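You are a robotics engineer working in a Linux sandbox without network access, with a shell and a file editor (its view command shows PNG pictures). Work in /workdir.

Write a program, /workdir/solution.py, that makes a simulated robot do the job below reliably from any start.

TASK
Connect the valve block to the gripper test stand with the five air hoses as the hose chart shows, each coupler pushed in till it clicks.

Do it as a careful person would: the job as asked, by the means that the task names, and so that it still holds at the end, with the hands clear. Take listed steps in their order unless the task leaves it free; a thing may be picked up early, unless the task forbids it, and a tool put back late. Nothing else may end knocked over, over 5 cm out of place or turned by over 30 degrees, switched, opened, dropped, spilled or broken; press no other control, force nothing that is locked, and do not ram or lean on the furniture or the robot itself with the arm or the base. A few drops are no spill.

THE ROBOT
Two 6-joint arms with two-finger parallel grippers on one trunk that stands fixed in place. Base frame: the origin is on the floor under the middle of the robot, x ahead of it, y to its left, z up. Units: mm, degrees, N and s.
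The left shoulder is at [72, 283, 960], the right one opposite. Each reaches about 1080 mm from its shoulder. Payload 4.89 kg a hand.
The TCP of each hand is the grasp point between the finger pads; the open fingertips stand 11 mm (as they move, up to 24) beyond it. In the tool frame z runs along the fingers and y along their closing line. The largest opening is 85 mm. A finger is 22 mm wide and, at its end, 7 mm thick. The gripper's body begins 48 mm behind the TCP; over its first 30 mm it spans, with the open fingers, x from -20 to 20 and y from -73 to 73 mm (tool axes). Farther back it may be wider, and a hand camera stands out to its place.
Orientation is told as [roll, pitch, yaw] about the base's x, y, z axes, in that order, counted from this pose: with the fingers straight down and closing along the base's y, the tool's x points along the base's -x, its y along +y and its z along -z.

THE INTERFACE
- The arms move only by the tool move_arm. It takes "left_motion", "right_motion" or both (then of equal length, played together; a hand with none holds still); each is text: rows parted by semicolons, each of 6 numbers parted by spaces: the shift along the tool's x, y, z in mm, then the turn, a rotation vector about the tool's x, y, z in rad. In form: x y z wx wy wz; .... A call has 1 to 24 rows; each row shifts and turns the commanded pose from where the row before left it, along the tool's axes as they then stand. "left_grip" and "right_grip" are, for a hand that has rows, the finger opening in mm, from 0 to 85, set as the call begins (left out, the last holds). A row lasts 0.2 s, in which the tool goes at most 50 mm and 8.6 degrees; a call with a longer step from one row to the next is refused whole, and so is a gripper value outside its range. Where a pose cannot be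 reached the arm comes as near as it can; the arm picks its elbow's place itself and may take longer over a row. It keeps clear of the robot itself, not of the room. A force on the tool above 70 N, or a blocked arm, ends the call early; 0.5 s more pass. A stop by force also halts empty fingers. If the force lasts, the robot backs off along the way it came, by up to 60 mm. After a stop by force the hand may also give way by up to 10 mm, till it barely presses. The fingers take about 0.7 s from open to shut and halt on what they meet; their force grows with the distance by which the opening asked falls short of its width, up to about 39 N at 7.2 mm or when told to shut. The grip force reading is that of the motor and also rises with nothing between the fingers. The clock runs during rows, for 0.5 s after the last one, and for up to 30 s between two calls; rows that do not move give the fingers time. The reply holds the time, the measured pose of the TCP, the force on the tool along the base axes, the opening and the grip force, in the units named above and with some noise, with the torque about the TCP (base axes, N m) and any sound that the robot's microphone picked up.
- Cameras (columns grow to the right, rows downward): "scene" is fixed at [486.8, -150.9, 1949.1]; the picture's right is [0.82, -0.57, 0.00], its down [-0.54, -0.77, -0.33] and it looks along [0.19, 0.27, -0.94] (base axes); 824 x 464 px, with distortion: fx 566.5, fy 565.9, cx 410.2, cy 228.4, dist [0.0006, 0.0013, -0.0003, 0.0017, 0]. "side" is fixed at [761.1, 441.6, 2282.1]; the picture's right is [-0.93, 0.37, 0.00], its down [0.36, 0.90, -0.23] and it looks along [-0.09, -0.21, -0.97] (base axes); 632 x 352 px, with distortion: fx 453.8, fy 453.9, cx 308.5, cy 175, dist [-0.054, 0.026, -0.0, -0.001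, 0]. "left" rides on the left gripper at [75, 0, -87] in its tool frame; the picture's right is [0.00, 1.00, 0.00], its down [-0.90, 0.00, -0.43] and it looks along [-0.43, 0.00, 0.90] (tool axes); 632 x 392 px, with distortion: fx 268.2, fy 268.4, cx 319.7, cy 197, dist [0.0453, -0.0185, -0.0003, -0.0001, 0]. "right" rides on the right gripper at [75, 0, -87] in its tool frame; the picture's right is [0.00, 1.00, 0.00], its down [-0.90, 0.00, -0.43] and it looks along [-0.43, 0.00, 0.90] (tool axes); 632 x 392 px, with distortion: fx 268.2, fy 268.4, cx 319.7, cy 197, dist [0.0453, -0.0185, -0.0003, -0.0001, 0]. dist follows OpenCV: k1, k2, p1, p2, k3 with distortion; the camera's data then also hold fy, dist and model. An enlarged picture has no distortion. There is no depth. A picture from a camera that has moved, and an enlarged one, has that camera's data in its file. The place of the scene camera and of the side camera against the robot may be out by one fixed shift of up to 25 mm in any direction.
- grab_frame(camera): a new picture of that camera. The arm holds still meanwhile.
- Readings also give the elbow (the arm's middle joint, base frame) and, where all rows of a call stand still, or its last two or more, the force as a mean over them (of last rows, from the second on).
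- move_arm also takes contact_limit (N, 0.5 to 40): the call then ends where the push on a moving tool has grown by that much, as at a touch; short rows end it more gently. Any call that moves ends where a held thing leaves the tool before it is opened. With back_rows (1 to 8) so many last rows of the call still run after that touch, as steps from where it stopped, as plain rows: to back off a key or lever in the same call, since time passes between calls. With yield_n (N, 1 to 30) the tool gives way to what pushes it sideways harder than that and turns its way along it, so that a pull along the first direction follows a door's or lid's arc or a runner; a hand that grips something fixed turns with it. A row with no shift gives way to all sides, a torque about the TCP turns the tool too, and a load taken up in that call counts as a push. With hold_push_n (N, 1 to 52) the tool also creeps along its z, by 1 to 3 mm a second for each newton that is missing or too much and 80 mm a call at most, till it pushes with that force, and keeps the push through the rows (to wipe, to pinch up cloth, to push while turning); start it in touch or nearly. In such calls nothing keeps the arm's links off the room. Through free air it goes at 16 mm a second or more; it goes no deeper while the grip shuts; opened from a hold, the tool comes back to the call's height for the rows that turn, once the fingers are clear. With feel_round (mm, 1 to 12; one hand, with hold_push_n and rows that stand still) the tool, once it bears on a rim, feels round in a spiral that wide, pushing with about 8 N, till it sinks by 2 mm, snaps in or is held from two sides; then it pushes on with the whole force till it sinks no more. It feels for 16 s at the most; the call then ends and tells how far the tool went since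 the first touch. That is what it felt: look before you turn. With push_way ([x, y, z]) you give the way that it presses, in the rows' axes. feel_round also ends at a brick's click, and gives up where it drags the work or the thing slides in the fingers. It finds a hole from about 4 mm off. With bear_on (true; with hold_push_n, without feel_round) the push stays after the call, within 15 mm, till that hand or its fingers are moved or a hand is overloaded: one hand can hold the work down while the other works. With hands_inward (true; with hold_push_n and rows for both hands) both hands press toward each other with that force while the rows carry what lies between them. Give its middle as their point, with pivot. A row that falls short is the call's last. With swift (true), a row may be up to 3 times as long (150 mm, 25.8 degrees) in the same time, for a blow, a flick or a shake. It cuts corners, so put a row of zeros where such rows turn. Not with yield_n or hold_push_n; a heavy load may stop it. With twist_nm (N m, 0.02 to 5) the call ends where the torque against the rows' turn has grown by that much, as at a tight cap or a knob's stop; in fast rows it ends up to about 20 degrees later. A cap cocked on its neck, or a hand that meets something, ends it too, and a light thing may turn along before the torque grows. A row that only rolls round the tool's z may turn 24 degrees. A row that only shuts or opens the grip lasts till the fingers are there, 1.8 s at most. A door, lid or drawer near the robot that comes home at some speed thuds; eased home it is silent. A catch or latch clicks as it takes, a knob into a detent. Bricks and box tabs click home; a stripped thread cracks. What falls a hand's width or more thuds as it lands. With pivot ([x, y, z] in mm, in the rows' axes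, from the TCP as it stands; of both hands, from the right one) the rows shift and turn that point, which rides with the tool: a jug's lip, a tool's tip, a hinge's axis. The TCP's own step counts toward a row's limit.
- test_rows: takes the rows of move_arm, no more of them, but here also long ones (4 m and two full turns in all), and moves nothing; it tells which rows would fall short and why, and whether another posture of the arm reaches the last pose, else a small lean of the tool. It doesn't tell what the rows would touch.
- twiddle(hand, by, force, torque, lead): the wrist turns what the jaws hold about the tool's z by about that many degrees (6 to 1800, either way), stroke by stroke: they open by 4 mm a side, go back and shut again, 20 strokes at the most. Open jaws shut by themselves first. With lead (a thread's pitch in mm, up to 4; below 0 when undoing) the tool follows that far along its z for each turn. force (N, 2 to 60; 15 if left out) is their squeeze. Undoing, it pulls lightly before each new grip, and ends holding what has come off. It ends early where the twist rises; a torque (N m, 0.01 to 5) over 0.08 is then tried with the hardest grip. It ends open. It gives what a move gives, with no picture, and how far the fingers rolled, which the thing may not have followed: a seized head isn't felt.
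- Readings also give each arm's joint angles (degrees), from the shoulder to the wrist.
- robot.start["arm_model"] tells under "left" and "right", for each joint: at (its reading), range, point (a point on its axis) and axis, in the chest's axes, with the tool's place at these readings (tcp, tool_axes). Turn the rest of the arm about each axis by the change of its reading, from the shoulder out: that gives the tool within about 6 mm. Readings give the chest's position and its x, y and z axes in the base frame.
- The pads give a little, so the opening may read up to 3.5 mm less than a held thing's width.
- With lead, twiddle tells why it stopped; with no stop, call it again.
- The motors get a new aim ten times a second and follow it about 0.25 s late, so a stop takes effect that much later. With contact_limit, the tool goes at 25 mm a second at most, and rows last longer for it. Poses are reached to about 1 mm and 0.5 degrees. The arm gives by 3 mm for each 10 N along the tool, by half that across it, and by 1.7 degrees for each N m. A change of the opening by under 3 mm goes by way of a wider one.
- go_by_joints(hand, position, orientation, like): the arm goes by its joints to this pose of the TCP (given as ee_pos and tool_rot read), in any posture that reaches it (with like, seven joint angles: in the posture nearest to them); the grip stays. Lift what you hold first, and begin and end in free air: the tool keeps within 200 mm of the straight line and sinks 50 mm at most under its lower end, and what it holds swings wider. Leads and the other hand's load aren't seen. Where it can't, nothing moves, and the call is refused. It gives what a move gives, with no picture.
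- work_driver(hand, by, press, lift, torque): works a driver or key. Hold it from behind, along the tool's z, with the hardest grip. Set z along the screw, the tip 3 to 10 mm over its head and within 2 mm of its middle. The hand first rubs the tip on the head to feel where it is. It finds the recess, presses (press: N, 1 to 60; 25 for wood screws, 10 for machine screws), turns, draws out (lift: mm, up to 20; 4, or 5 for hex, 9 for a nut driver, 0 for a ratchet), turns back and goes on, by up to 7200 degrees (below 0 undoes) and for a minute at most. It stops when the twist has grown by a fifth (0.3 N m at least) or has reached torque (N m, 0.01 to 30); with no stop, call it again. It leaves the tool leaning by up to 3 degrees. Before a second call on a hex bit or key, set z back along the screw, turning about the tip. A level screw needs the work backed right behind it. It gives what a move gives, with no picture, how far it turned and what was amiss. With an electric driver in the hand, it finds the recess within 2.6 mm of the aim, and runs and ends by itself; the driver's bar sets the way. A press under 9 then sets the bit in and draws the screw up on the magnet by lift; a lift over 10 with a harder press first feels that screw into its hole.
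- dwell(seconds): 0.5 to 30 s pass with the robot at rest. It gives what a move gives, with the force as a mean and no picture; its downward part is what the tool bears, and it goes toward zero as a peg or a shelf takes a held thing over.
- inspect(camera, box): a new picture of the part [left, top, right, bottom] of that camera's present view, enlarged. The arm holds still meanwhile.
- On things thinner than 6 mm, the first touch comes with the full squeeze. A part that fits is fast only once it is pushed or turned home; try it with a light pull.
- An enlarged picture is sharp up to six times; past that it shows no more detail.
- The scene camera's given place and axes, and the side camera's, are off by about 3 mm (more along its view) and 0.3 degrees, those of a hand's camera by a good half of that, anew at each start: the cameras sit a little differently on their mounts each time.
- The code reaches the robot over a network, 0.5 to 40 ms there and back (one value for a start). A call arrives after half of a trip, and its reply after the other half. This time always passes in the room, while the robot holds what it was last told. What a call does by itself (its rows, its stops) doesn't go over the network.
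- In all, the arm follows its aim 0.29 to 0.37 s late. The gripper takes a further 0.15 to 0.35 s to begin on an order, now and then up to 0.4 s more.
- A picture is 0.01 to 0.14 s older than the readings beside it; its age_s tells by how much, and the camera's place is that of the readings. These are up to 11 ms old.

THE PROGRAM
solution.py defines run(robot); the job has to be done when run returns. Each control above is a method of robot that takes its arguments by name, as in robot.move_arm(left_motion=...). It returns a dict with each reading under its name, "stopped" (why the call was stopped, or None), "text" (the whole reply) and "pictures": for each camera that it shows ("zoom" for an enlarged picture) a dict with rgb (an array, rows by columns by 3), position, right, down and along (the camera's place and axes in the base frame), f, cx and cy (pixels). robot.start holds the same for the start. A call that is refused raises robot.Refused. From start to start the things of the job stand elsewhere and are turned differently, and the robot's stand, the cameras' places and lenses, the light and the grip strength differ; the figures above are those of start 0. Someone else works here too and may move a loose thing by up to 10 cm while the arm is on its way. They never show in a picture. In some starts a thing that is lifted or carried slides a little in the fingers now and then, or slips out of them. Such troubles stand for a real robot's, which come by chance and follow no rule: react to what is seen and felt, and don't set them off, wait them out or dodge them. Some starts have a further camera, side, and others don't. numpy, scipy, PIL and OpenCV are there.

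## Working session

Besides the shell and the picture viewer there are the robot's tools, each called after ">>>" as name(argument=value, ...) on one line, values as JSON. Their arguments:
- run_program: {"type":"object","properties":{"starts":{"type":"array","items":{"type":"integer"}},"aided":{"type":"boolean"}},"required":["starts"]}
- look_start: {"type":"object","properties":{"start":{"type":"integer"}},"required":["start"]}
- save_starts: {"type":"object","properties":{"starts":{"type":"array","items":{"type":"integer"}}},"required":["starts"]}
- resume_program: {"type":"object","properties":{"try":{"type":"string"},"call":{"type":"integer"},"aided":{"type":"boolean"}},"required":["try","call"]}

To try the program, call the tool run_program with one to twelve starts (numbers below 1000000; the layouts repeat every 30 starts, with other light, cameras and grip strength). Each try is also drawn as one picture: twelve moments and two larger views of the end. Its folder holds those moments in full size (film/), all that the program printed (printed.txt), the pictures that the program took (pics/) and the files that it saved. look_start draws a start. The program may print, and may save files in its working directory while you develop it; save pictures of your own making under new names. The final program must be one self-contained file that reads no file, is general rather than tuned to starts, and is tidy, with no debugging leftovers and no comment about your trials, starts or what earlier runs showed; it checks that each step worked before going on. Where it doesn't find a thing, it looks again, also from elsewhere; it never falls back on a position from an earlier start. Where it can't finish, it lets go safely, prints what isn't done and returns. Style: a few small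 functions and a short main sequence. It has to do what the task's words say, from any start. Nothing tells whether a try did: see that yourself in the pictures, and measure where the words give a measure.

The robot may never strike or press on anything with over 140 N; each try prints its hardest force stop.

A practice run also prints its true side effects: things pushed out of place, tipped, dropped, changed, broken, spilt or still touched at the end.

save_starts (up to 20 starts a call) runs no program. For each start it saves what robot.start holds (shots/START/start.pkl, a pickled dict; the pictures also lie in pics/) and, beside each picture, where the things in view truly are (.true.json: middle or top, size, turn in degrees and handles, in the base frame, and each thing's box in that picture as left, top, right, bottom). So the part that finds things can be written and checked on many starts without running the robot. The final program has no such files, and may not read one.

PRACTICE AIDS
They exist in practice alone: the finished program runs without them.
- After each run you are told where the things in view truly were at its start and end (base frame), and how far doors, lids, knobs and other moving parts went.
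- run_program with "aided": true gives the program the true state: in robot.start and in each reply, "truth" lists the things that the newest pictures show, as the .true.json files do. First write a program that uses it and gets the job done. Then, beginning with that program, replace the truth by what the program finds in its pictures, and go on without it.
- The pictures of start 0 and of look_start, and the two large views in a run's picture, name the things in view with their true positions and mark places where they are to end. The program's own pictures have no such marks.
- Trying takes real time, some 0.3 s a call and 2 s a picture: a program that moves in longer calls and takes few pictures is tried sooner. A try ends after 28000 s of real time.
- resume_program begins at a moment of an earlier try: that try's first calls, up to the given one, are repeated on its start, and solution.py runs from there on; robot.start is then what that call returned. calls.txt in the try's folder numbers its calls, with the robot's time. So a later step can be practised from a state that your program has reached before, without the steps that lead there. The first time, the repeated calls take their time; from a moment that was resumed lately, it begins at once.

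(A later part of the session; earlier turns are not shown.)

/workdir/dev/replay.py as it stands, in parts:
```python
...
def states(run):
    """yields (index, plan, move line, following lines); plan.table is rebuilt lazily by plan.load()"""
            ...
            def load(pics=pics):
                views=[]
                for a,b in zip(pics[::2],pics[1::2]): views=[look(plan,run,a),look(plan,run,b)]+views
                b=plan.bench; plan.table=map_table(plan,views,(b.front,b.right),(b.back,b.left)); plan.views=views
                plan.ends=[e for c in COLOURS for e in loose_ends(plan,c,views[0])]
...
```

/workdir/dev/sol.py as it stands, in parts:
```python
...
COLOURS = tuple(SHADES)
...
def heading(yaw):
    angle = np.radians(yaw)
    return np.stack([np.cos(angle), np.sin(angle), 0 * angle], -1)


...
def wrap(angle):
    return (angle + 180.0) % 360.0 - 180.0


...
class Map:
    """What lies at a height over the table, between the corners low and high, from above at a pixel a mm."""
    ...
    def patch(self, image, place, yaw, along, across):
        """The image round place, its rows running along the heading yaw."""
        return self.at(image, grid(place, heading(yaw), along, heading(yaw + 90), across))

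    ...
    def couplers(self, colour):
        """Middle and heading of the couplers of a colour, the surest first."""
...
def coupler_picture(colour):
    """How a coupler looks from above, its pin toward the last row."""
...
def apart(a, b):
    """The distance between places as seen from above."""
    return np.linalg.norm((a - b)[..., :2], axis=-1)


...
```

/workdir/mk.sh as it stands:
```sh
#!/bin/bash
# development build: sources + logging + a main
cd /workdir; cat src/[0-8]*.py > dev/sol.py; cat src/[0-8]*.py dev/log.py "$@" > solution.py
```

View /workdir/v/x.png

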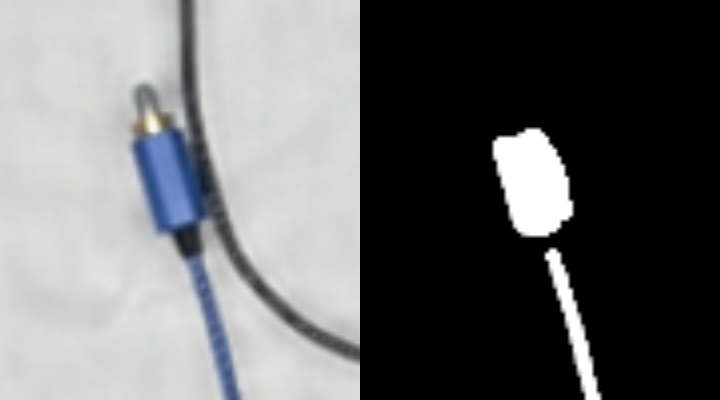

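```bash
cd /workdir; cat > dev/st_fit.py <<'E'
import sys,glob,os,pickle; sys.path.insert(0,'dev')
from replay import *
from multiprocessing import Pool
OLD=Map.fit_coupler
def make(lam):
    def fit_coupler(self, colour, place, yaws, reach, front=32):
        along, across = np.arange(-32.0 - reach, front + 1 + reach), np.arange(-11.0 - reach, 12 + reach)
        mix = (np.eye(3) - (colour != 'black') * (1 - lam) / 3).astype(np.float32)
        model, fits = coupler_picture(colour)[:33 + front] @ mix, []
        for yaw in yaws:
            match = cv2.matchTemplate(self.patch(self.shades, place, yaw, along, across) @ mix, model, cv2.TM_CCOEFF_NORMED)
            ahead, aside = np.array(np.unravel_index(match.argmax(), match.shape)) - reach
            fits.append((match.max(), place + ahead * heading(yaw) + aside * heading(yaw + 90), yaw))
        return max(fits, key=lambda fit: fit[0])
    return fit_coupler
def one(run):
    out=[]; seen=set()
    for k,plan,line,rest in states(run):
        if k>25: break
        Map.fit_coupler=OLD; plan.load(); t=plan.table
        for c in COLOURS[:4]:
            n=sum((c,b) not in plan.plugged for b in(0,1))
            if not n: continue
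            R=[]
            for f in (OLD,make(LAM)):
                Map.fit_coupler=f; R.append([(p,y,t.fit_coupler(c,p,[y],0)[0]) for p,y in t.couplers(c)[:n]])
            for i,(A,B) in enumerate((R,R[::-1])):
                for p,y,l in A:
                    m=min(B,key=lambda b:apart(b[0],p),default=None)
                    if m is not None and apart(m[0],p)>14: m=None
                    if i==1 and m is not None: continue
                    tag=(c,)+tuple((p[:2]/6).round())
                    if tag in seen: continue
                    seen.add(tag); a,b=((p,y,l),m)[::1-2*i]
                    diff=m is None or apart(m[0],p)>2.3 or abs(wrap(m[1]-y))>5
                    im=None
                    if diff:
                        im=np.clip(t.patch(t.shades,p,0,np.arange(36,-36,-.6),np.arange(36,-36,-.6))*215,0,255).astype(np.uint8)
                        for x,col in((a,(255,0,255)),(b,(0,255,255))):
                            if x is not None:
                                q=lambda z:tuple(((36-(z-p)[1::-1])/.6*16).astype(int)); cv2.line(im,q(x[0]),q(x[0]+30*heading(x[1])),col,1,cv2.LINE_AA,4)
                    out.append(dict(run=run,k=k,c=c,old=a and a[2],new=b and b[2],im=im))
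    return out
LAM=float(sys.argv[1])
runs=[os.path.basename(r) for r in sorted(glob.glob(sys.argv[2]))]
with Pool(2) as p: D=sum(p.map(one,runs,1),[])
pickle.dump(D,open('/tmp/fit.pk','wb')); ims=[]
for d in D:
    if d['im'] is None: continue
    im=d['im']; cv2.putText(im,f"{d['old'] or 0:.2f} {d['new'] or 0:.2f}",(1,10),0,.4,(0,0,0),1); cv2.putText(im,f"{d['run'][9:]}:{d['k']} {d['c'][:3]}",(1,116),0,.4,(0,0,0),1); ims.append(im)
print(len(D),len(ims),[np.percentile([d[x] for d in D if d[x]],[1,5,25,50]).round(2) for x in('old','new')])
C=15
while len(ims)%C: ims.append(ims[0]*0)
cv2.imwrite('v/x.png',np.vstack([np.hstack(ims[i:i+C]) for i in range(0,len(ims),C)])[...,::-1])
E
time timeout 575 python dev/st_fit.py 0.4 'runs/02[249]_*'
```

```text
real	9m35.012s
user	0m0.680s
sys	0m0.109s
```

View /workdir/v/x.png

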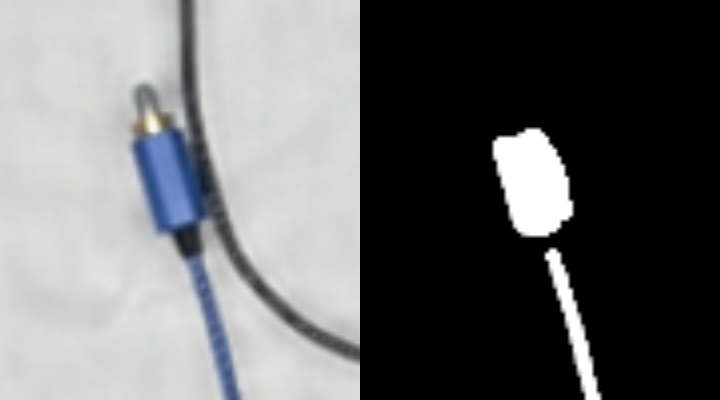

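```bash
cd /workdir; pkill -f st_fit.py; ./mk.sh; sed -i "s#cv2.imwrite('v/x.png'#cv2.imwrite('v/fit.png'#" dev/st_fit.py; OMP_NUM_THREADS=1 OPENBLAS_NUM_THREADS=1 nohup python dev/st_fit.py 0.4 'runs/02[249]_*' > /tmp/fit.txt 2>&1 &
```

```text
(no output)
```

>>> run_program(starts=[351,381,411,249,279,262,292,230,225,233,238,254])

```text
start 351: the program ran to its end; ended at 611 s after 295 calls; force stops 0; side effects: none; picture: runs/030_start351/film.png
truly, at the start (base frame, mm): green air hose middle [600.0, 340.0, 863.0]; green coupler middle [690.0, 438.0, 866.0], turned -58.0 degrees; green coupler middle [728.0, 376.0, 866.0], turned -58.0 degrees; red air hose middle [541.0, 197.0, 863.0]; red coupler middle [671.0, 227.0, 866.0], turned -93.0 degrees; red coupler middle [668.0, 156.0, 866.0], turned -93.0 degrees; black air hose middle [557.0, 36.0, 863.0]; black coupler middle [689.0, 70.0, 866.0], turned -90.0 degrees; black coupler middle [679.0, 10.0, 866.0], turned -83.0 degrees; blue air hose middle [580.0, -48.0, 864.0]; blue coupler middle [711.0, -68.0, 866.0], turned -114.0 degrees; blue coupler middle [682.0, -133.0, 866.0], turned -116.0 degrees; yellow air hose middle [559.0, -272.0, 863.0]; yellow coupler middle [685.0, -230.0, 866.0], turned -87.0 degrees; yellow coupler middle [689.0, -302.0, 866.0], turned -87.0 degrees
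truly, at the end (base frame, mm): green air hose middle [684.0, 28.0, 892.0]; green coupler middle [782.0, 170.0, 911.0], turned -90.0 degrees; green coupler middle [782.0, -140.0, 910.0], turned -90.0 degrees; red air hose middle [683.0, 138.0, 884.0]; red coupler middle [782.0, 290.0, 910.0], turned -90.0 degrees; red coupler middle [782.0, -20.0, 910.0], turned -90.0 degrees; black air hose middle [701.0, 77.0, 892.0]; black coupler middle [782.0, 130.0, 910.0], turned -90.0 degrees; black coupler middle [781.0, -59.0, 910.0], turned -93.0 degrees; blue air hose middle [687.0, 104.0, 900.0]; blue coupler middle [782.0, 250.0, 910.0], turned -90.0 degrees; blue coupler middle [782.0, 20.0, 910.0], turned -90.0 degrees; yellow air hose middle [681.0, 57.0, 888.0]; yellow coupler middle [782.0, 210.0, 910.0], turned -90.0 degrees; yellow coupler middle [782.0, -100.0, 910.0], turned -90.0 degrees; beige lamp supply middle [690.0, -480.0, 1015.0], turned -90.0 degrees
All five hoses are connected as the chart shows.

start 381: the program ran to its end; ended at 653 s after 327 calls; force stops 0; side effects: none; picture: runs/030_start381/film.png
truly, at the start (base frame, mm): green air hose middle [600.0, 340.0, 863.0]; green coupler middle [690.0, 437.0, 866.0], turned -58.0 degrees; green coupler middle [728.0, 376.0, 866.0], turned -58.0 degrees; red air hose middle [541.0, 197.0, 863.0]; red coupler middle [671.0, 227.0, 866.0], turned -93.0 degrees; red coupler middle [668.0, 155.0, 866.0], turned -93.0 degrees; black air hose middle [557.0, 36.0, 863.0]; black coupler middle [689.0, 70.0, 866.0], turned -90.0 degrees; black coupler middle [679.0, 10.0, 866.0], turned -83.0 degrees; blue air hose middle [580.0, -48.0, 864.0]; blue coupler middle [711.0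, -68.0, 866.0], turned -114.0 degrees; blue coupler middle [682.0, -133.0, 866.0], turned -116.0 degrees; yellow air hose middle [559.0, -272.0, 863.0]; yellow coupler middle [685.0, -230.0, 866.0], turned -87.0 degrees; yellow coupler middle [688.0, -302.0, 866.0], turned -87.0 degrees
truly, at the end (base frame, mm): green air hose middle [680.0, 16.0, 891.0]; green coupler middle [782.0, 170.0, 910.0], turned -90.0 degrees; green coupler middle [782.0, -140.0, 910.0], turned -90.0 degrees; red air hose middle [681.0, 135.0, 887.0]; red coupler middle [782.0, 290.0, 910.0], turned -89.0 degrees; red coupler middle [782.0, -20.0, 910.0], turned -90.0 degrees; black air hose middle [664.0, 46.0, 881.0]; black coupler middle [782.0, 130.0, 910.0], turned -90.0 degrees; black coupler middle [782.0, -60.0, 910.0], turned -90.0 degrees; blue air hose middle [666.0, 133.0, 885.0]; blue coupler middle [782.0, 250.0, 910.0], turned -90.0 degrees; blue coupler middle [782.0, 20.0, 910.0], turned -90.0 degrees; yellow air hose middle [680.0, 52.0, 890.0]; yellow coupler middle [782.0, 210.0, 910.0], turned -90.0 degrees; yellow coupler middle [782.0, -100.0, 910.0], turned -90.0 degrees; beige lamp supply middle [690.0, -480.0, 1015.0], turned -90.0 degrees
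All five hoses are connected as the chart shows.

start 411: the program ran to its end; ended at 818 s after 380 calls; force stops 0; side effects: none; picture: runs/030_start411/film.png
truly, at the start (base frame, mm): green air hose middle [600.0, 340.0, 863.0]; green coupler middle [690.0, 438.0, 866.0], turned -58.0 degrees; green coupler middle [728.0, 376.0, 866.0], turned -58.0 degrees; red air hose middle [541.0, 197.0, 863.0]; red coupler middle [671.0, 227.0, 866.0], turned -93.0 degrees; red coupler middle [668.0, 156.0, 866.0], turned -93.0 degrees; black air hose middle [557.0, 36.0, 863.0]; black coupler middle [689.0, 70.0, 866.0], turned -90.0 degrees; black coupler middle [679.0, 10.0, 866.0], turned -83.0 degrees; blue air hose middle [580.0, -48.0, 864.0]; blue coupler middle [711.0, -68.0, 866.0], turned -114.0 degrees; blue coupler middle [682.0, -133.0, 866.0], turned -116.0 degrees; yellow air hose middle [559.0, -272.0, 863.0]; yellow coupler middle [685.0, -230.0, 866.0], turned -87.0 degrees; yellow coupler middle [689.0, -302.0, 866.0], turned -87.0 degrees
truly, at the end (base frame, mm): green air hose middle [684.0, 27.0, 889.0]; green coupler middle [782.0, 170.0, 910.0], turned -90.0 degrees; green coupler middle [782.0, -140.0, 910.0], turned -90.0 degrees; red air hose middle [684.0, 140.0, 884.0]; red coupler middle [782.0, 290.0, 910.0], turned -90.0 degrees; red coupler middle [782.0, -20.0, 910.0], turned -90.0 degrees; black air hose middle [703.0, 75.0, 892.0]; black coupler middle [782.0, 130.0, 910.0], turned -90.0 degrees; black coupler middle [782.0, -59.0, 910.0], turned -92.0 degrees; blue air hose middle [691.0, 107.0, 900.0]; blue coupler middle [782.0, 250.0, 910.0], turned 92.0 degrees; blue coupler middle [782.0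, 20.0, 910.0], turned -90.0 degrees; yellow air hose middle [682.0, 57.0, 885.0]; yellow coupler middle [782.0, 210.0, 910.0], turned -89.0 degrees; yellow coupler middle [782.0, -100.0, 910.0], turned -90.0 degrees; beige lamp supply middle [690.0, -480.0, 1015.0], turned -90.0 degrees
All five hoses are connected as the chart shows.

start 249: the program ran to its end; ended at 680 s after 342 calls; force stops 0; side effects: none; picture: runs/030_start249/film.png
truly, at the start (base frame, mm): green air hose middle [709.0, 412.0, 863.0]; green coupler middle [836.0, 451.0, 866.0], turned -88.0 degrees; green coupler middle [838.0, 379.0, 866.0], turned -88.0 degrees; red air hose middle [623.0, 225.0, 863.0]; red coupler middle [742.0, 284.0, 866.0], turned -79.0 degrees; red coupler middle [756.0, 213.0, 866.0], turned -79.0 degrees; black air hose middle [675.0, 17.0, 863.0]; black coupler middle [800.0, 67.0, 866.0], turned -90.0 degrees; black coupler middle [800.0, -5.0, 866.0], turned -90.0 degrees; blue air hose middle [527.0, 0.0, 862.0]; blue coupler middle [640.0, 72.0, 866.0], turned -73.0 degrees; blue coupler middle [660.0, 3.0, 866.0], turned -73.0 degrees; yellow air hose middle [666.0, -273.0, 863.0]; yellow coupler middle [747.0, -168.0, 866.0], turned -53.0 degrees; yellow coupler middle [790.0, -225.0, 866.0], turned -53.0 degrees
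truly, at the end (base frame, mm): green air hose middle [729.0, 16.0, 889.0]; green coupler middle [831.0, 169.0, 909.0], turned -90.0 degrees; green coupler middle [831.0, -140.0, 909.0], turned -88.0 degrees; red air hose middle [732.0, 135.0, 886.0]; red coupler middle [832.0, 290.0, 910.0], turned -89.0 degrees; red coupler middle [832.0, -20.0, 910.0], turned -90.0 degrees; black air hose middle [721.0, 54.0, 883.0]; black coupler middle [832.0, 130.0, 910.0], turned -90.0 degrees; black coupler middle [832.0, -60.0, 910.0], turned -90.0 degrees; blue air hose middle [716.0, 133.0, 885.0]; blue coupler middle [832.0, 250.0, 910.0], turned -90.0 degrees; blue coupler middle [832.0, 20.0, 910.0], turned -90.0 degrees; yellow air hose middle [731.0, 52.0, 887.0]; yellow coupler middle [832.0, 210.0, 910.0], turned -89.0 degrees; yellow coupler middle [832.0, -100.0, 910.0], turned -90.0 degrees
All five hoses are connected as the chart shows.

start 279: the program ran to its end; ended at 878 s after 426 calls; force stops 0; side effects: none; picture: runs/030_start279/film.png
truly, at the start (base frame, mm): green air hose middle [709.0, 412.0, 863.0]; green coupler middle [836.0, 452.0, 866.0], turned -88.0 degrees; green coupler middle [838.0, 380.0, 866.0], turned -88.0 degrees; red air hose middle [623.0, 225.0, 863.0]; red coupler middle [742.0, 284.0, 866.0], turned -79.0 degrees; red coupler middle [756.0, 213.0, 866.0], turned -79.0 degrees; black air hose middle [675.0, 18.0, 863.0]; black coupler middle [800.0, 68.0, 866.0], turned -90.0 degrees; black coupler middle [800.0, -4.0, 866.0], turned -90.0 degrees; blue air hose middle [527.0, 0.0, 862.0]; blue coupler middle [640.0, 72.0, 866.0], turned -73.0 degrees; blue coupler middle [660.0, 3.0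, 866.0], turned -73.0 degrees; yellow air hose middle [666.0, -273.0, 863.0]; yellow coupler middle [747.0, -168.0, 866.0], turned -53.0 degrees; yellow coupler middle [790.0, -225.0, 866.0], turned -53.0 degrees; beige lamp supply middle [740.0, -480.0, 1015.0], turned -90.0 degrees
truly, at the end (base frame, mm): green air hose middle [730.0, 16.0, 891.0]; green coupler middle [832.0, 170.0, 910.0], turned -90.0 degrees; green coupler middle [832.0, -140.0, 910.0], turned -90.0 degrees; red air hose middle [732.0, 135.0, 885.0]; red coupler middle [832.0, 290.0, 910.0], turned -89.0 degrees; red coupler middle [832.0, -20.0, 910.0], turned -91.0 degrees; black air hose middle [712.0, 33.0, 882.0]; black coupler middle [830.0, 129.0, 910.0], turned -87.0 degrees; black coupler middle [831.0, -59.0, 910.0], turned -93.0 degrees; blue air hose middle [716.0, 136.0, 885.0]; blue coupler middle [832.0, 250.0, 910.0], turned -90.0 degrees; blue coupler middle [832.0, 20.0, 910.0], turned -90.0 degrees; yellow air hose middle [730.0, 54.0, 889.0]; yellow coupler middle [832.0, 210.0, 910.0], turned -90.0 degrees; yellow coupler middle [832.0, -100.0, 910.0], turned -90.0 degrees
All five hoses are connected as the chart shows.

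start 262: the program ran to its end; ended at 1156 s after 537 calls; force stops 0; side effects: none; picture: runs/030_start262/film.png
truly, at the start (base frame, mm): green air hose middle [667.0, 349.0, 864.0]; green coupler middle [772.0, 426.0, 866.0], turned -70.0 degrees; green coupler middle [802.0, 360.0, 866.0], turned -69.0 degrees; red air hose middle [613.0, 272.0, 863.0]; red coupler middle [743.0, 254.0, 866.0], turned -109.0 degrees; red coupler middle [718.0, 188.0, 866.0], turned -117.0 degrees; black air hose middle [601.0, 75.0, 863.0]; black coupler middle [733.0, 88.0, 866.0], turned -100.0 degrees; black coupler middle [721.0, 19.0, 866.0], turned -98.0 degrees; blue air hose middle [669.0, -40.0, 863.0]; blue coupler middle [789.0, 18.0, 866.0], turned -76.0 degrees; blue coupler middle [801.0, -52.0, 866.0], turned -80.0 degrees; yellow air hose middle [597.0, -269.0, 863.0]; yellow coupler middle [707.0, -194.0, 866.0], turned -71.0 degrees; yellow coupler middle [730.0, -262.0, 866.0], turned -71.0 degrees
truly, at the end (base frame, mm): green air hose middle [750.0, 24.0, 904.0]; green coupler middle [830.0, 170.0, 910.0], turned -89.0 degrees; green coupler middle [830.0, -139.0, 911.0], turned -111.0 degrees; red air hose middle [754.0, 108.0, 893.0]; red coupler middle [832.0, 290.0, 910.0], turned -89.0 degrees; red coupler middle [832.0, -20.0, 910.0], turned -90.0 degrees; black air hose middle [723.0, 61.0, 881.0]; black coupler middle [832.0, 130.0, 910.0], turned -90.0 degrees; black coupler middle [832.0, -60.0, 910.0], turned -91.0 degrees; blue air hose middle [756.0, 120.0, 890.0]; blue coupler middle [832.0, 250.0, 910.0], turned -90.0 degrees; blue coupler middle [832.0, 20.0, 910.0], turned 90.0 degrees; yellow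 air hose middle [739.0, 69.0, 884.0]; yellow coupler middle [832.0, 210.0, 910.0], turned -90.0 degrees; yellow coupler middle [832.0, -99.0, 910.0], turned -92.0 degrees
All five hoses are connected as the chart shows.

start 292: the program ran to its end; ended at 852 s after 401 calls; force stops 0; side effects: none; picture: runs/030_start292/film.png
truly, at the start (base frame, mm): green air hose middle [667.0, 349.0, 864.0]; green coupler middle [772.0, 425.0, 866.0], turned -70.0 degrees; green coupler middle [802.0, 360.0, 866.0], turned -69.0 degrees; red air hose middle [613.0, 272.0, 863.0]; red coupler middle [744.0, 254.0, 866.0], turned -109.0 degrees; red coupler middle [718.0, 188.0, 866.0], turned -117.0 degrees; black air hose middle [601.0, 75.0, 863.0]; black coupler middle [733.0, 88.0, 866.0], turned -100.0 degrees; black coupler middle [721.0, 19.0, 866.0], turned -98.0 degrees; blue air hose middle [669.0, -40.0, 863.0]; blue coupler middle [789.0, 18.0, 866.0], turned -76.0 degrees; blue coupler middle [801.0, -52.0, 866.0], turned -80.0 degrees; yellow air hose middle [597.0, -269.0, 863.0]; yellow coupler middle [707.0, -194.0, 866.0], turned -71.0 degrees; yellow coupler middle [730.0, -262.0, 866.0], turned -71.0 degrees
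truly, at the end (base frame, mm): green air hose middle [749.0, 23.0, 909.0]; green coupler middle [832.0, 170.0, 910.0], turned -90.0 degrees; green coupler middle [832.0, -140.0, 910.0], turned -94.0 degrees; red air hose middle [752.0, 109.0, 898.0]; red coupler middle [832.0, 290.0, 910.0], turned -89.0 degrees; red coupler middle [832.0, -20.0, 910.0], turned -91.0 degrees; black air hose middle [713.0, 36.0, 880.0]; black coupler middle [832.0, 130.0, 910.0], turned -90.0 degrees; black coupler middle [831.0, -60.0, 909.0], turned -91.0 degrees; blue air hose middle [749.0, 88.0, 899.0]; blue coupler middle [832.0, 250.0, 910.0], turned -90.0 degrees; blue coupler middle [832.0, 20.0, 910.0], turned -90.0 degrees; yellow air hose middle [741.0, 37.0, 892.0]; yellow coupler middle [832.0, 210.0, 910.0], turned -90.0 degrees; yellow coupler middle [832.0, -100.0, 910.0], turned -90.0 degrees
All five hoses are connected as the chart shows.

start 230: the program ran to its end; ended at 798 s after 385 calls; force stops 0; side effects: none; picture: runs/030_start230/film.png
truly, at the start (base frame, mm): green air hose middle [700.0, 313.0, 864.0]; green coupler middle [791.0, 409.0, 866.0], turned -58.0 degrees; green coupler middle [828.0, 348.0, 866.0], turned -63.0 degrees; red air hose middle [663.0, 226.0, 863.0]; red coupler middle [793.0, 261.0, 866.0], turned -91.0 degrees; red coupler middle [790.0, 192.0, 866.0], turned -87.0 degrees; black air hose middle [594.0, 148.0, 864.0]; black coupler middle [707.0, 220.0, 866.0], turned -75.0 degrees; black coupler middle [727.0, 148.0, 866.0], turned -74.0 degrees; blue air hose middle [640.0, -28.0, 863.0]; blue coupler middle [772.0, -12.0, 866.0], turned -99.0 degrees; blue coupler middle [761.0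, -83.0, 866.0], turned -99.0 degrees; yellow air hose middle [606.0, -257.0, 863.0]; yellow coupler middle [724.0, -195.0, 866.0], turned -78.0 degrees; yellow coupler middle [739.0, -266.0, 866.0], turned -78.0 degrees
truly, at the end (base frame, mm): green air hose middle [733.0, 26.0, 888.0]; green coupler middle [832.0, 170.0, 910.0], turned -90.0 degrees; green coupler middle [832.0, -140.0, 910.0], turned -91.0 degrees; red air hose middle [740.0, 151.0, 884.0]; red coupler middle [832.0, 290.0, 910.0], turned -90.0 degrees; red coupler middle [831.0, -19.0, 909.0], turned -92.0 degrees; black air hose middle [716.0, 44.0, 883.0]; black coupler middle [831.0, 130.0, 909.0], turned -89.0 degrees; black coupler middle [832.0, -60.0, 910.0], turned -90.0 degrees; blue air hose middle [717.0, 138.0, 883.0]; blue coupler middle [832.0, 250.0, 910.0], turned -90.0 degrees; blue coupler middle [832.0, 20.0, 910.0], turned -92.0 degrees; yellow air hose middle [731.0, 51.0, 889.0]; yellow coupler middle [832.0, 210.0, 910.0], turned -90.0 degrees; yellow coupler middle [832.0, -100.0, 910.0], turned -90.0 degrees
All five hoses are connected as the chart shows.

start 225: the program ran to its end; ended at 761 s after 360 calls; force stops 0; side effects: none; picture: runs/030_start225/film.png
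truly, at the start (base frame, mm): green air hose middle [757.0, 370.0, 863.0]; green coupler middle [852.0, 461.0, 866.0], turned -63.0 degrees; green coupler middle [885.0, 397.0, 866.0], turned -63.0 degrees; red air hose middle [662.0, 343.0, 863.0]; red coupler middle [794.0, 359.0, 866.0], turned -99.0 degrees; red coupler middle [783.0, 288.0, 866.0], turned -99.0 degrees; black air hose middle [600.0, 48.0, 863.0]; black coupler middle [704.0, 131.0, 866.0], turned -67.0 degrees; black coupler middle [732.0, 65.0, 866.0], turned -67.0 degrees; blue air hose middle [601.0, -172.0, 863.0]; blue coupler middle [682.0, -67.0, 866.0], turned -53.0 degrees; blue coupler middle [725.0, -124.0, 866.0], turned -53.0 degrees; yellow air hose middle [756.0, -257.0, 863.0]; yellow coupler middle [889.0, -245.0, 866.0], turned -100.0 degrees; yellow coupler middle [876.0, -315.0, 866.0], turned -100.0 degrees
truly, at the end (base frame, mm): green air hose middle [756.0, 31.0, 914.0]; green coupler middle [832.0, 170.0, 910.0], turned -89.0 degrees; green coupler middle [831.0, -139.0, 911.0], turned -105.0 degrees; red air hose middle [757.0, 109.0, 897.0]; red coupler middle [832.0, 289.0, 910.0], turned -87.0 degrees; red coupler middle [832.0, -20.0, 910.0], turned -90.0 degrees; black air hose middle [721.0, 8.0, 882.0]; black coupler middle [832.0, 130.0, 910.0], turned -90.0 degrees; black coupler middle [832.0, -60.0, 910.0], turned -90.0 degrees; blue air hose middle [751.0, 96.0, 900.0]; blue coupler middle [832.0, 250.0, 910.0], turned -89.0 degrees; blue coupler middle [832.0, 20.0, 910.0], turned -90.0 degrees; yellow air hose middle [740.0, 41.0, 889.0]; yellow coupler middle [832.0, 210.0, 910.0], turned -89.0 degrees; yellow coupler middle [832.0, -100.0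, 910.0], turned -91.0 degrees
All five hoses are connected as the chart shows.

start 233: the program ran to its end; ended at 928 s after 441 calls; force stops 0; side effects: none; picture: runs/030_start233/film.png
truly, at the start (base frame, mm): green air hose middle [623.0, 354.0, 864.0]; green coupler middle [750.0, 395.0, 866.0], turned -87.0 degrees; green coupler middle [752.0, 323.0, 866.0], turned -89.0 degrees; red air hose middle [653.0, 256.0, 864.0]; red coupler middle [784.0, 270.0, 866.0], turned -96.0 degrees; red coupler middle [774.0, 198.0, 866.0], turned -100.0 degrees; black air hose middle [564.0, 145.0, 863.0]; black coupler middle [697.0, 139.0, 866.0], turned -108.0 degrees; black coupler middle [675.0, 71.0, 866.0], turned -108.0 degrees; blue air hose middle [680.0, -20.0, 863.0]; blue coupler middle [782.0, 64.0, 866.0], turned -66.0 degrees; blue coupler middle [812.0, -1.0, 866.0], turned -66.0 degrees; yellow air hose middle [649.0, -144.0, 863.0]; yellow coupler middle [783.0, -162.0, 866.0], turned -115.0 degrees; yellow coupler middle [752.0, -227.0, 866.0], turned -115.0 degrees
truly, at the end (base frame, mm): green air hose middle [730.0, 16.0, 892.0]; green coupler middle [832.0, 170.0, 910.0], turned -90.0 degrees; green coupler middle [832.0, -140.0, 910.0], turned -90.0 degrees; red air hose middle [731.0, 141.0, 888.0]; red coupler middle [832.0, 290.0, 910.0], turned -89.0 degrees; red coupler middle [832.0, -20.0, 910.0], turned -92.0 degrees; black air hose middle [712.0, 38.0, 883.0]; black coupler middle [832.0, 130.0, 910.0], turned -90.0 degrees; black coupler middle [832.0, -60.0, 910.0], turned -91.0 degrees; blue air hose middle [717.0, 130.0, 882.0]; blue coupler middle [832.0, 250.0, 910.0], turned -90.0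 degrees; blue coupler middle [832.0, 20.0, 910.0], turned -90.0 degrees; yellow air hose middle [730.0, 55.0, 890.0]; yellow coupler middle [832.0, 210.0, 910.0], turned -90.0 degrees; yellow coupler middle [832.0, -100.0, 910.0], turned -90.0 degrees
All five hoses are connected as the chart shows.

start 238: the program ran to its end; ended at 600 s after 297 calls; force stops 0; side effects: none; picture: runs/030_start238/film.png
truly, at the start (base frame, mm): green air hose middle [562.0, 383.0, 863.0]; green coupler middle [668.0, 463.0, 866.0], turned -68.0 degrees; green coupler middle [694.0, 396.0, 866.0], turned -68.0 degrees; red air hose middle [664.0, 274.0, 863.0]; red coupler middle [764.0, 362.0, 866.0], turned -64.0 degrees; red coupler middle [795.0, 297.0, 866.0], turned -64.0 degrees; black air hose middle [663.0, 91.0, 864.0]; black coupler middle [764.0, 185.0, 866.0], turned -65.0 degrees; black coupler middle [791.0, 114.0, 866.0], turned -59.0 degrees; blue air hose middle [582.0, 67.0, 863.0]; blue coupler middle [665.0, 167.0, 866.0], turned -56.0 degrees; blue coupler middle [709.0, 114.0, 866.0], turned -57.0 degrees; yellow air hose middle [686.0, -24.0, 863.0]; yellow coupler middle [815.0, -61.0, 866.0], turned -122.0 degrees; yellow coupler middle [777.0, -122.0, 866.0], turned -122.0 degrees
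truly, at the end (base frame, mm): green air hose middle [730.0, 117.0, 891.0]; green coupler middle [832.0, 270.0, 910.0], turned -90.0 degrees; green coupler middle [832.0, -40.0, 910.0], turned -91.0 degrees; red air hose middle [732.0, 236.0, 887.0]; red coupler middle [832.0, 390.0, 910.0], turned -90.0 degrees; red coupler middle [832.0, 80.0, 910.0], turned -90.0 degrees; black air hose middle [713.0, 138.0, 882.0]; black coupler middle [832.0, 230.0, 910.0], turned -90.0 degrees; black coupler middle [832.0, 40.0, 910.0], turned -90.0 degrees; blue air hose middle [717.0, 230.0, 882.0]; blue coupler middle [832.0, 350.0, 910.0], turned -90.0 degrees; blue coupler middle [832.0, 120.0, 910.0], turned -90.0 degrees; yellow air hose middle [730.0, 154.0, 890.0]; yellow coupler middle [832.0, 310.0, 910.0], turned -90.0 degrees; yellow coupler middle [832.0, 0.0, 910.0], turned -90.0 degrees
All five hoses are connected as the chart shows.

start 254: the program ran to its end; ended at 738 s after 359 calls; force stops 0; side effects: none; picture: runs/030_start254/film.png
truly, at the start (base frame, mm): green air hose middle [744.0, 386.0, 863.0]; green coupler middle [864.0, 443.0, 866.0], turned -80.0 degrees; green coupler middle [877.0, 372.0, 866.0], turned -80.0 degrees; red air hose middle [642.0, 176.0, 864.0]; red coupler middle [765.0, 223.0, 866.0], turned -84.0 degrees; red coupler middle [773.0, 152.0, 866.0], turned -84.0 degrees; black air hose middle [597.0, 131.0, 863.0]; black coupler middle [725.0, 98.0, 866.0], turned -120.0 degrees; black coupler middle [690.0, 35.0, 866.0], turned -119.0 degrees; blue air hose middle [675.0, -57.0, 863.0]; blue coupler middle [789.0, 12.0, 866.0], turned -74.0 degrees; blue coupler middle [808.0,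 -58.0, 866.0], turned -74.0 degrees; yellow air hose middle [562.0, -180.0, 863.0]; yellow coupler middle [693.0, -201.0, 866.0], turned -115.0 degrees; yellow coupler middle [663.0, -267.0, 866.0], turned -115.0 degrees
truly, at the end (base frame, mm): green air hose middle [731.0, 16.0, 889.0]; green coupler middle [832.0, 170.0, 910.0], turned -90.0 degrees; green coupler middle [832.0, -140.0, 910.0], turned -90.0 degrees; red air hose middle [760.0, 125.0, 888.0]; red coupler middle [832.0, 290.0, 910.0], turned -89.0 degrees; red coupler middle [832.0, -20.0, 910.0], turned 87.0 degrees; black air hose middle [759.0, 24.0, 887.0]; black coupler middle [832.0, 129.0, 910.0], turned -89.0 degrees; black coupler middle [832.0, -60.0, 910.0], turned -90.0 degrees; blue air hose middle [717.0, 133.0, 883.0]; blue coupler middle [832.0, 250.0, 910.0], turned -90.0 degrees; blue coupler middle [832.0, 20.0, 910.0], turned -90.0 degrees; yellow air hose middle [731.0, 52.0, 887.0]; yellow coupler middle [832.0, 210.0, 910.0], turned -90.0 degrees; yellow coupler middle [832.0, -100.0, 909.0], turned -91.0 degrees
All five hoses are connected as the chart shows.
```

```bash
cd /workdir && ls && python dev/sm.py 030 && cat /tmp/fit.txt | tail -30
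```

```text
build.sh
dev
mk.sh
pics
runs
shots
solution.py
src
start0
v
030_start225  K0P1P R0r1r0P1P B0s1P0P Y0h'!0h0s'1s0P1P G1s0P1Po | {'the right hand did not arrive': 1} | seated 10 0.78 OK
030_start230  B1s K1P0P B0s R0P1P B1Po0P(pop) K1r1P Y0s1h1P0Pf G1h1h1s0P1P | {} | seated 16 0.37 OK
030_start233  K0P1r1P R0s1s B0P1P Y0s'1s1P'0P R0s0r0h'0P1P G1r!1h1s0P1P | {'the fingers met something': 1} | seated 10 0.8 OK
030_start238  B0s K0P1P B0P1P R0r0P1P Y0s1P0P G1s0P1P | {} | seated 10 0.78 OK
030_start249  K0P1P R0P1P Y0s'1h1P'0P B0r!0h'1r1P0P G1s0P1Po | {'the fingers met something': 1} | seated 10 0.76 OK
030_start254  B1s K0P1r1P B0s R1r0P1Po B1h'1P0P Y0s1P0P G1s0P1P | {} | seated 10 0.67 OK
030_start262  B1s K1r(slip)!0P1P B0h'0s R0P1P B0r1s0r1r1h' Y0s1s1P0P B1h'1Pf0h!_0h0r!0h0r0P G1s0P1Pf | {'it slipped out of the fingers': 1, 'it does not lie as expected': 1, 'the fingers met something': 1} | seated 10 0.78 OK
030_start279  K0P1P R0P1P B0rc0r(slip)!0h'1r'1rc1r!1h' Y0s'1s0P1P B0P1r(slip)1r(slip)!1h'1P G1s0P1P | {'it slipped out of the fingers': 2, 'the fingers met something': 1} | seated 10 0.72 OK
030_start292  B1s K1r0P1P R0P B0h'0s R1P B0r1s'0P1r!1h1P Y0s1h1P0P G1s0P1P | {'the fingers met something': 1} | seated 10 0.78 OK
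030_start351  K0P1P R0P1P B0r1P0P Y0s1s1P0P G1s0P1P | {} | seated 10 0.74 OK
030_start381  K0P1P R0P1P B0r!0h!0h'0r1P0P Y0s1s1P0P G1s0P1P | {'it does not lie as expected': 2} | seated 10 0.79 OK
030_start411  K0P1P R0P1P B0r0r1P0Pooo!0Pooo!0r0Po Y0s1s1P0P G1s0P1P | {'the coupler did not get into its port': 2} | seated 10 0.77 OK
```

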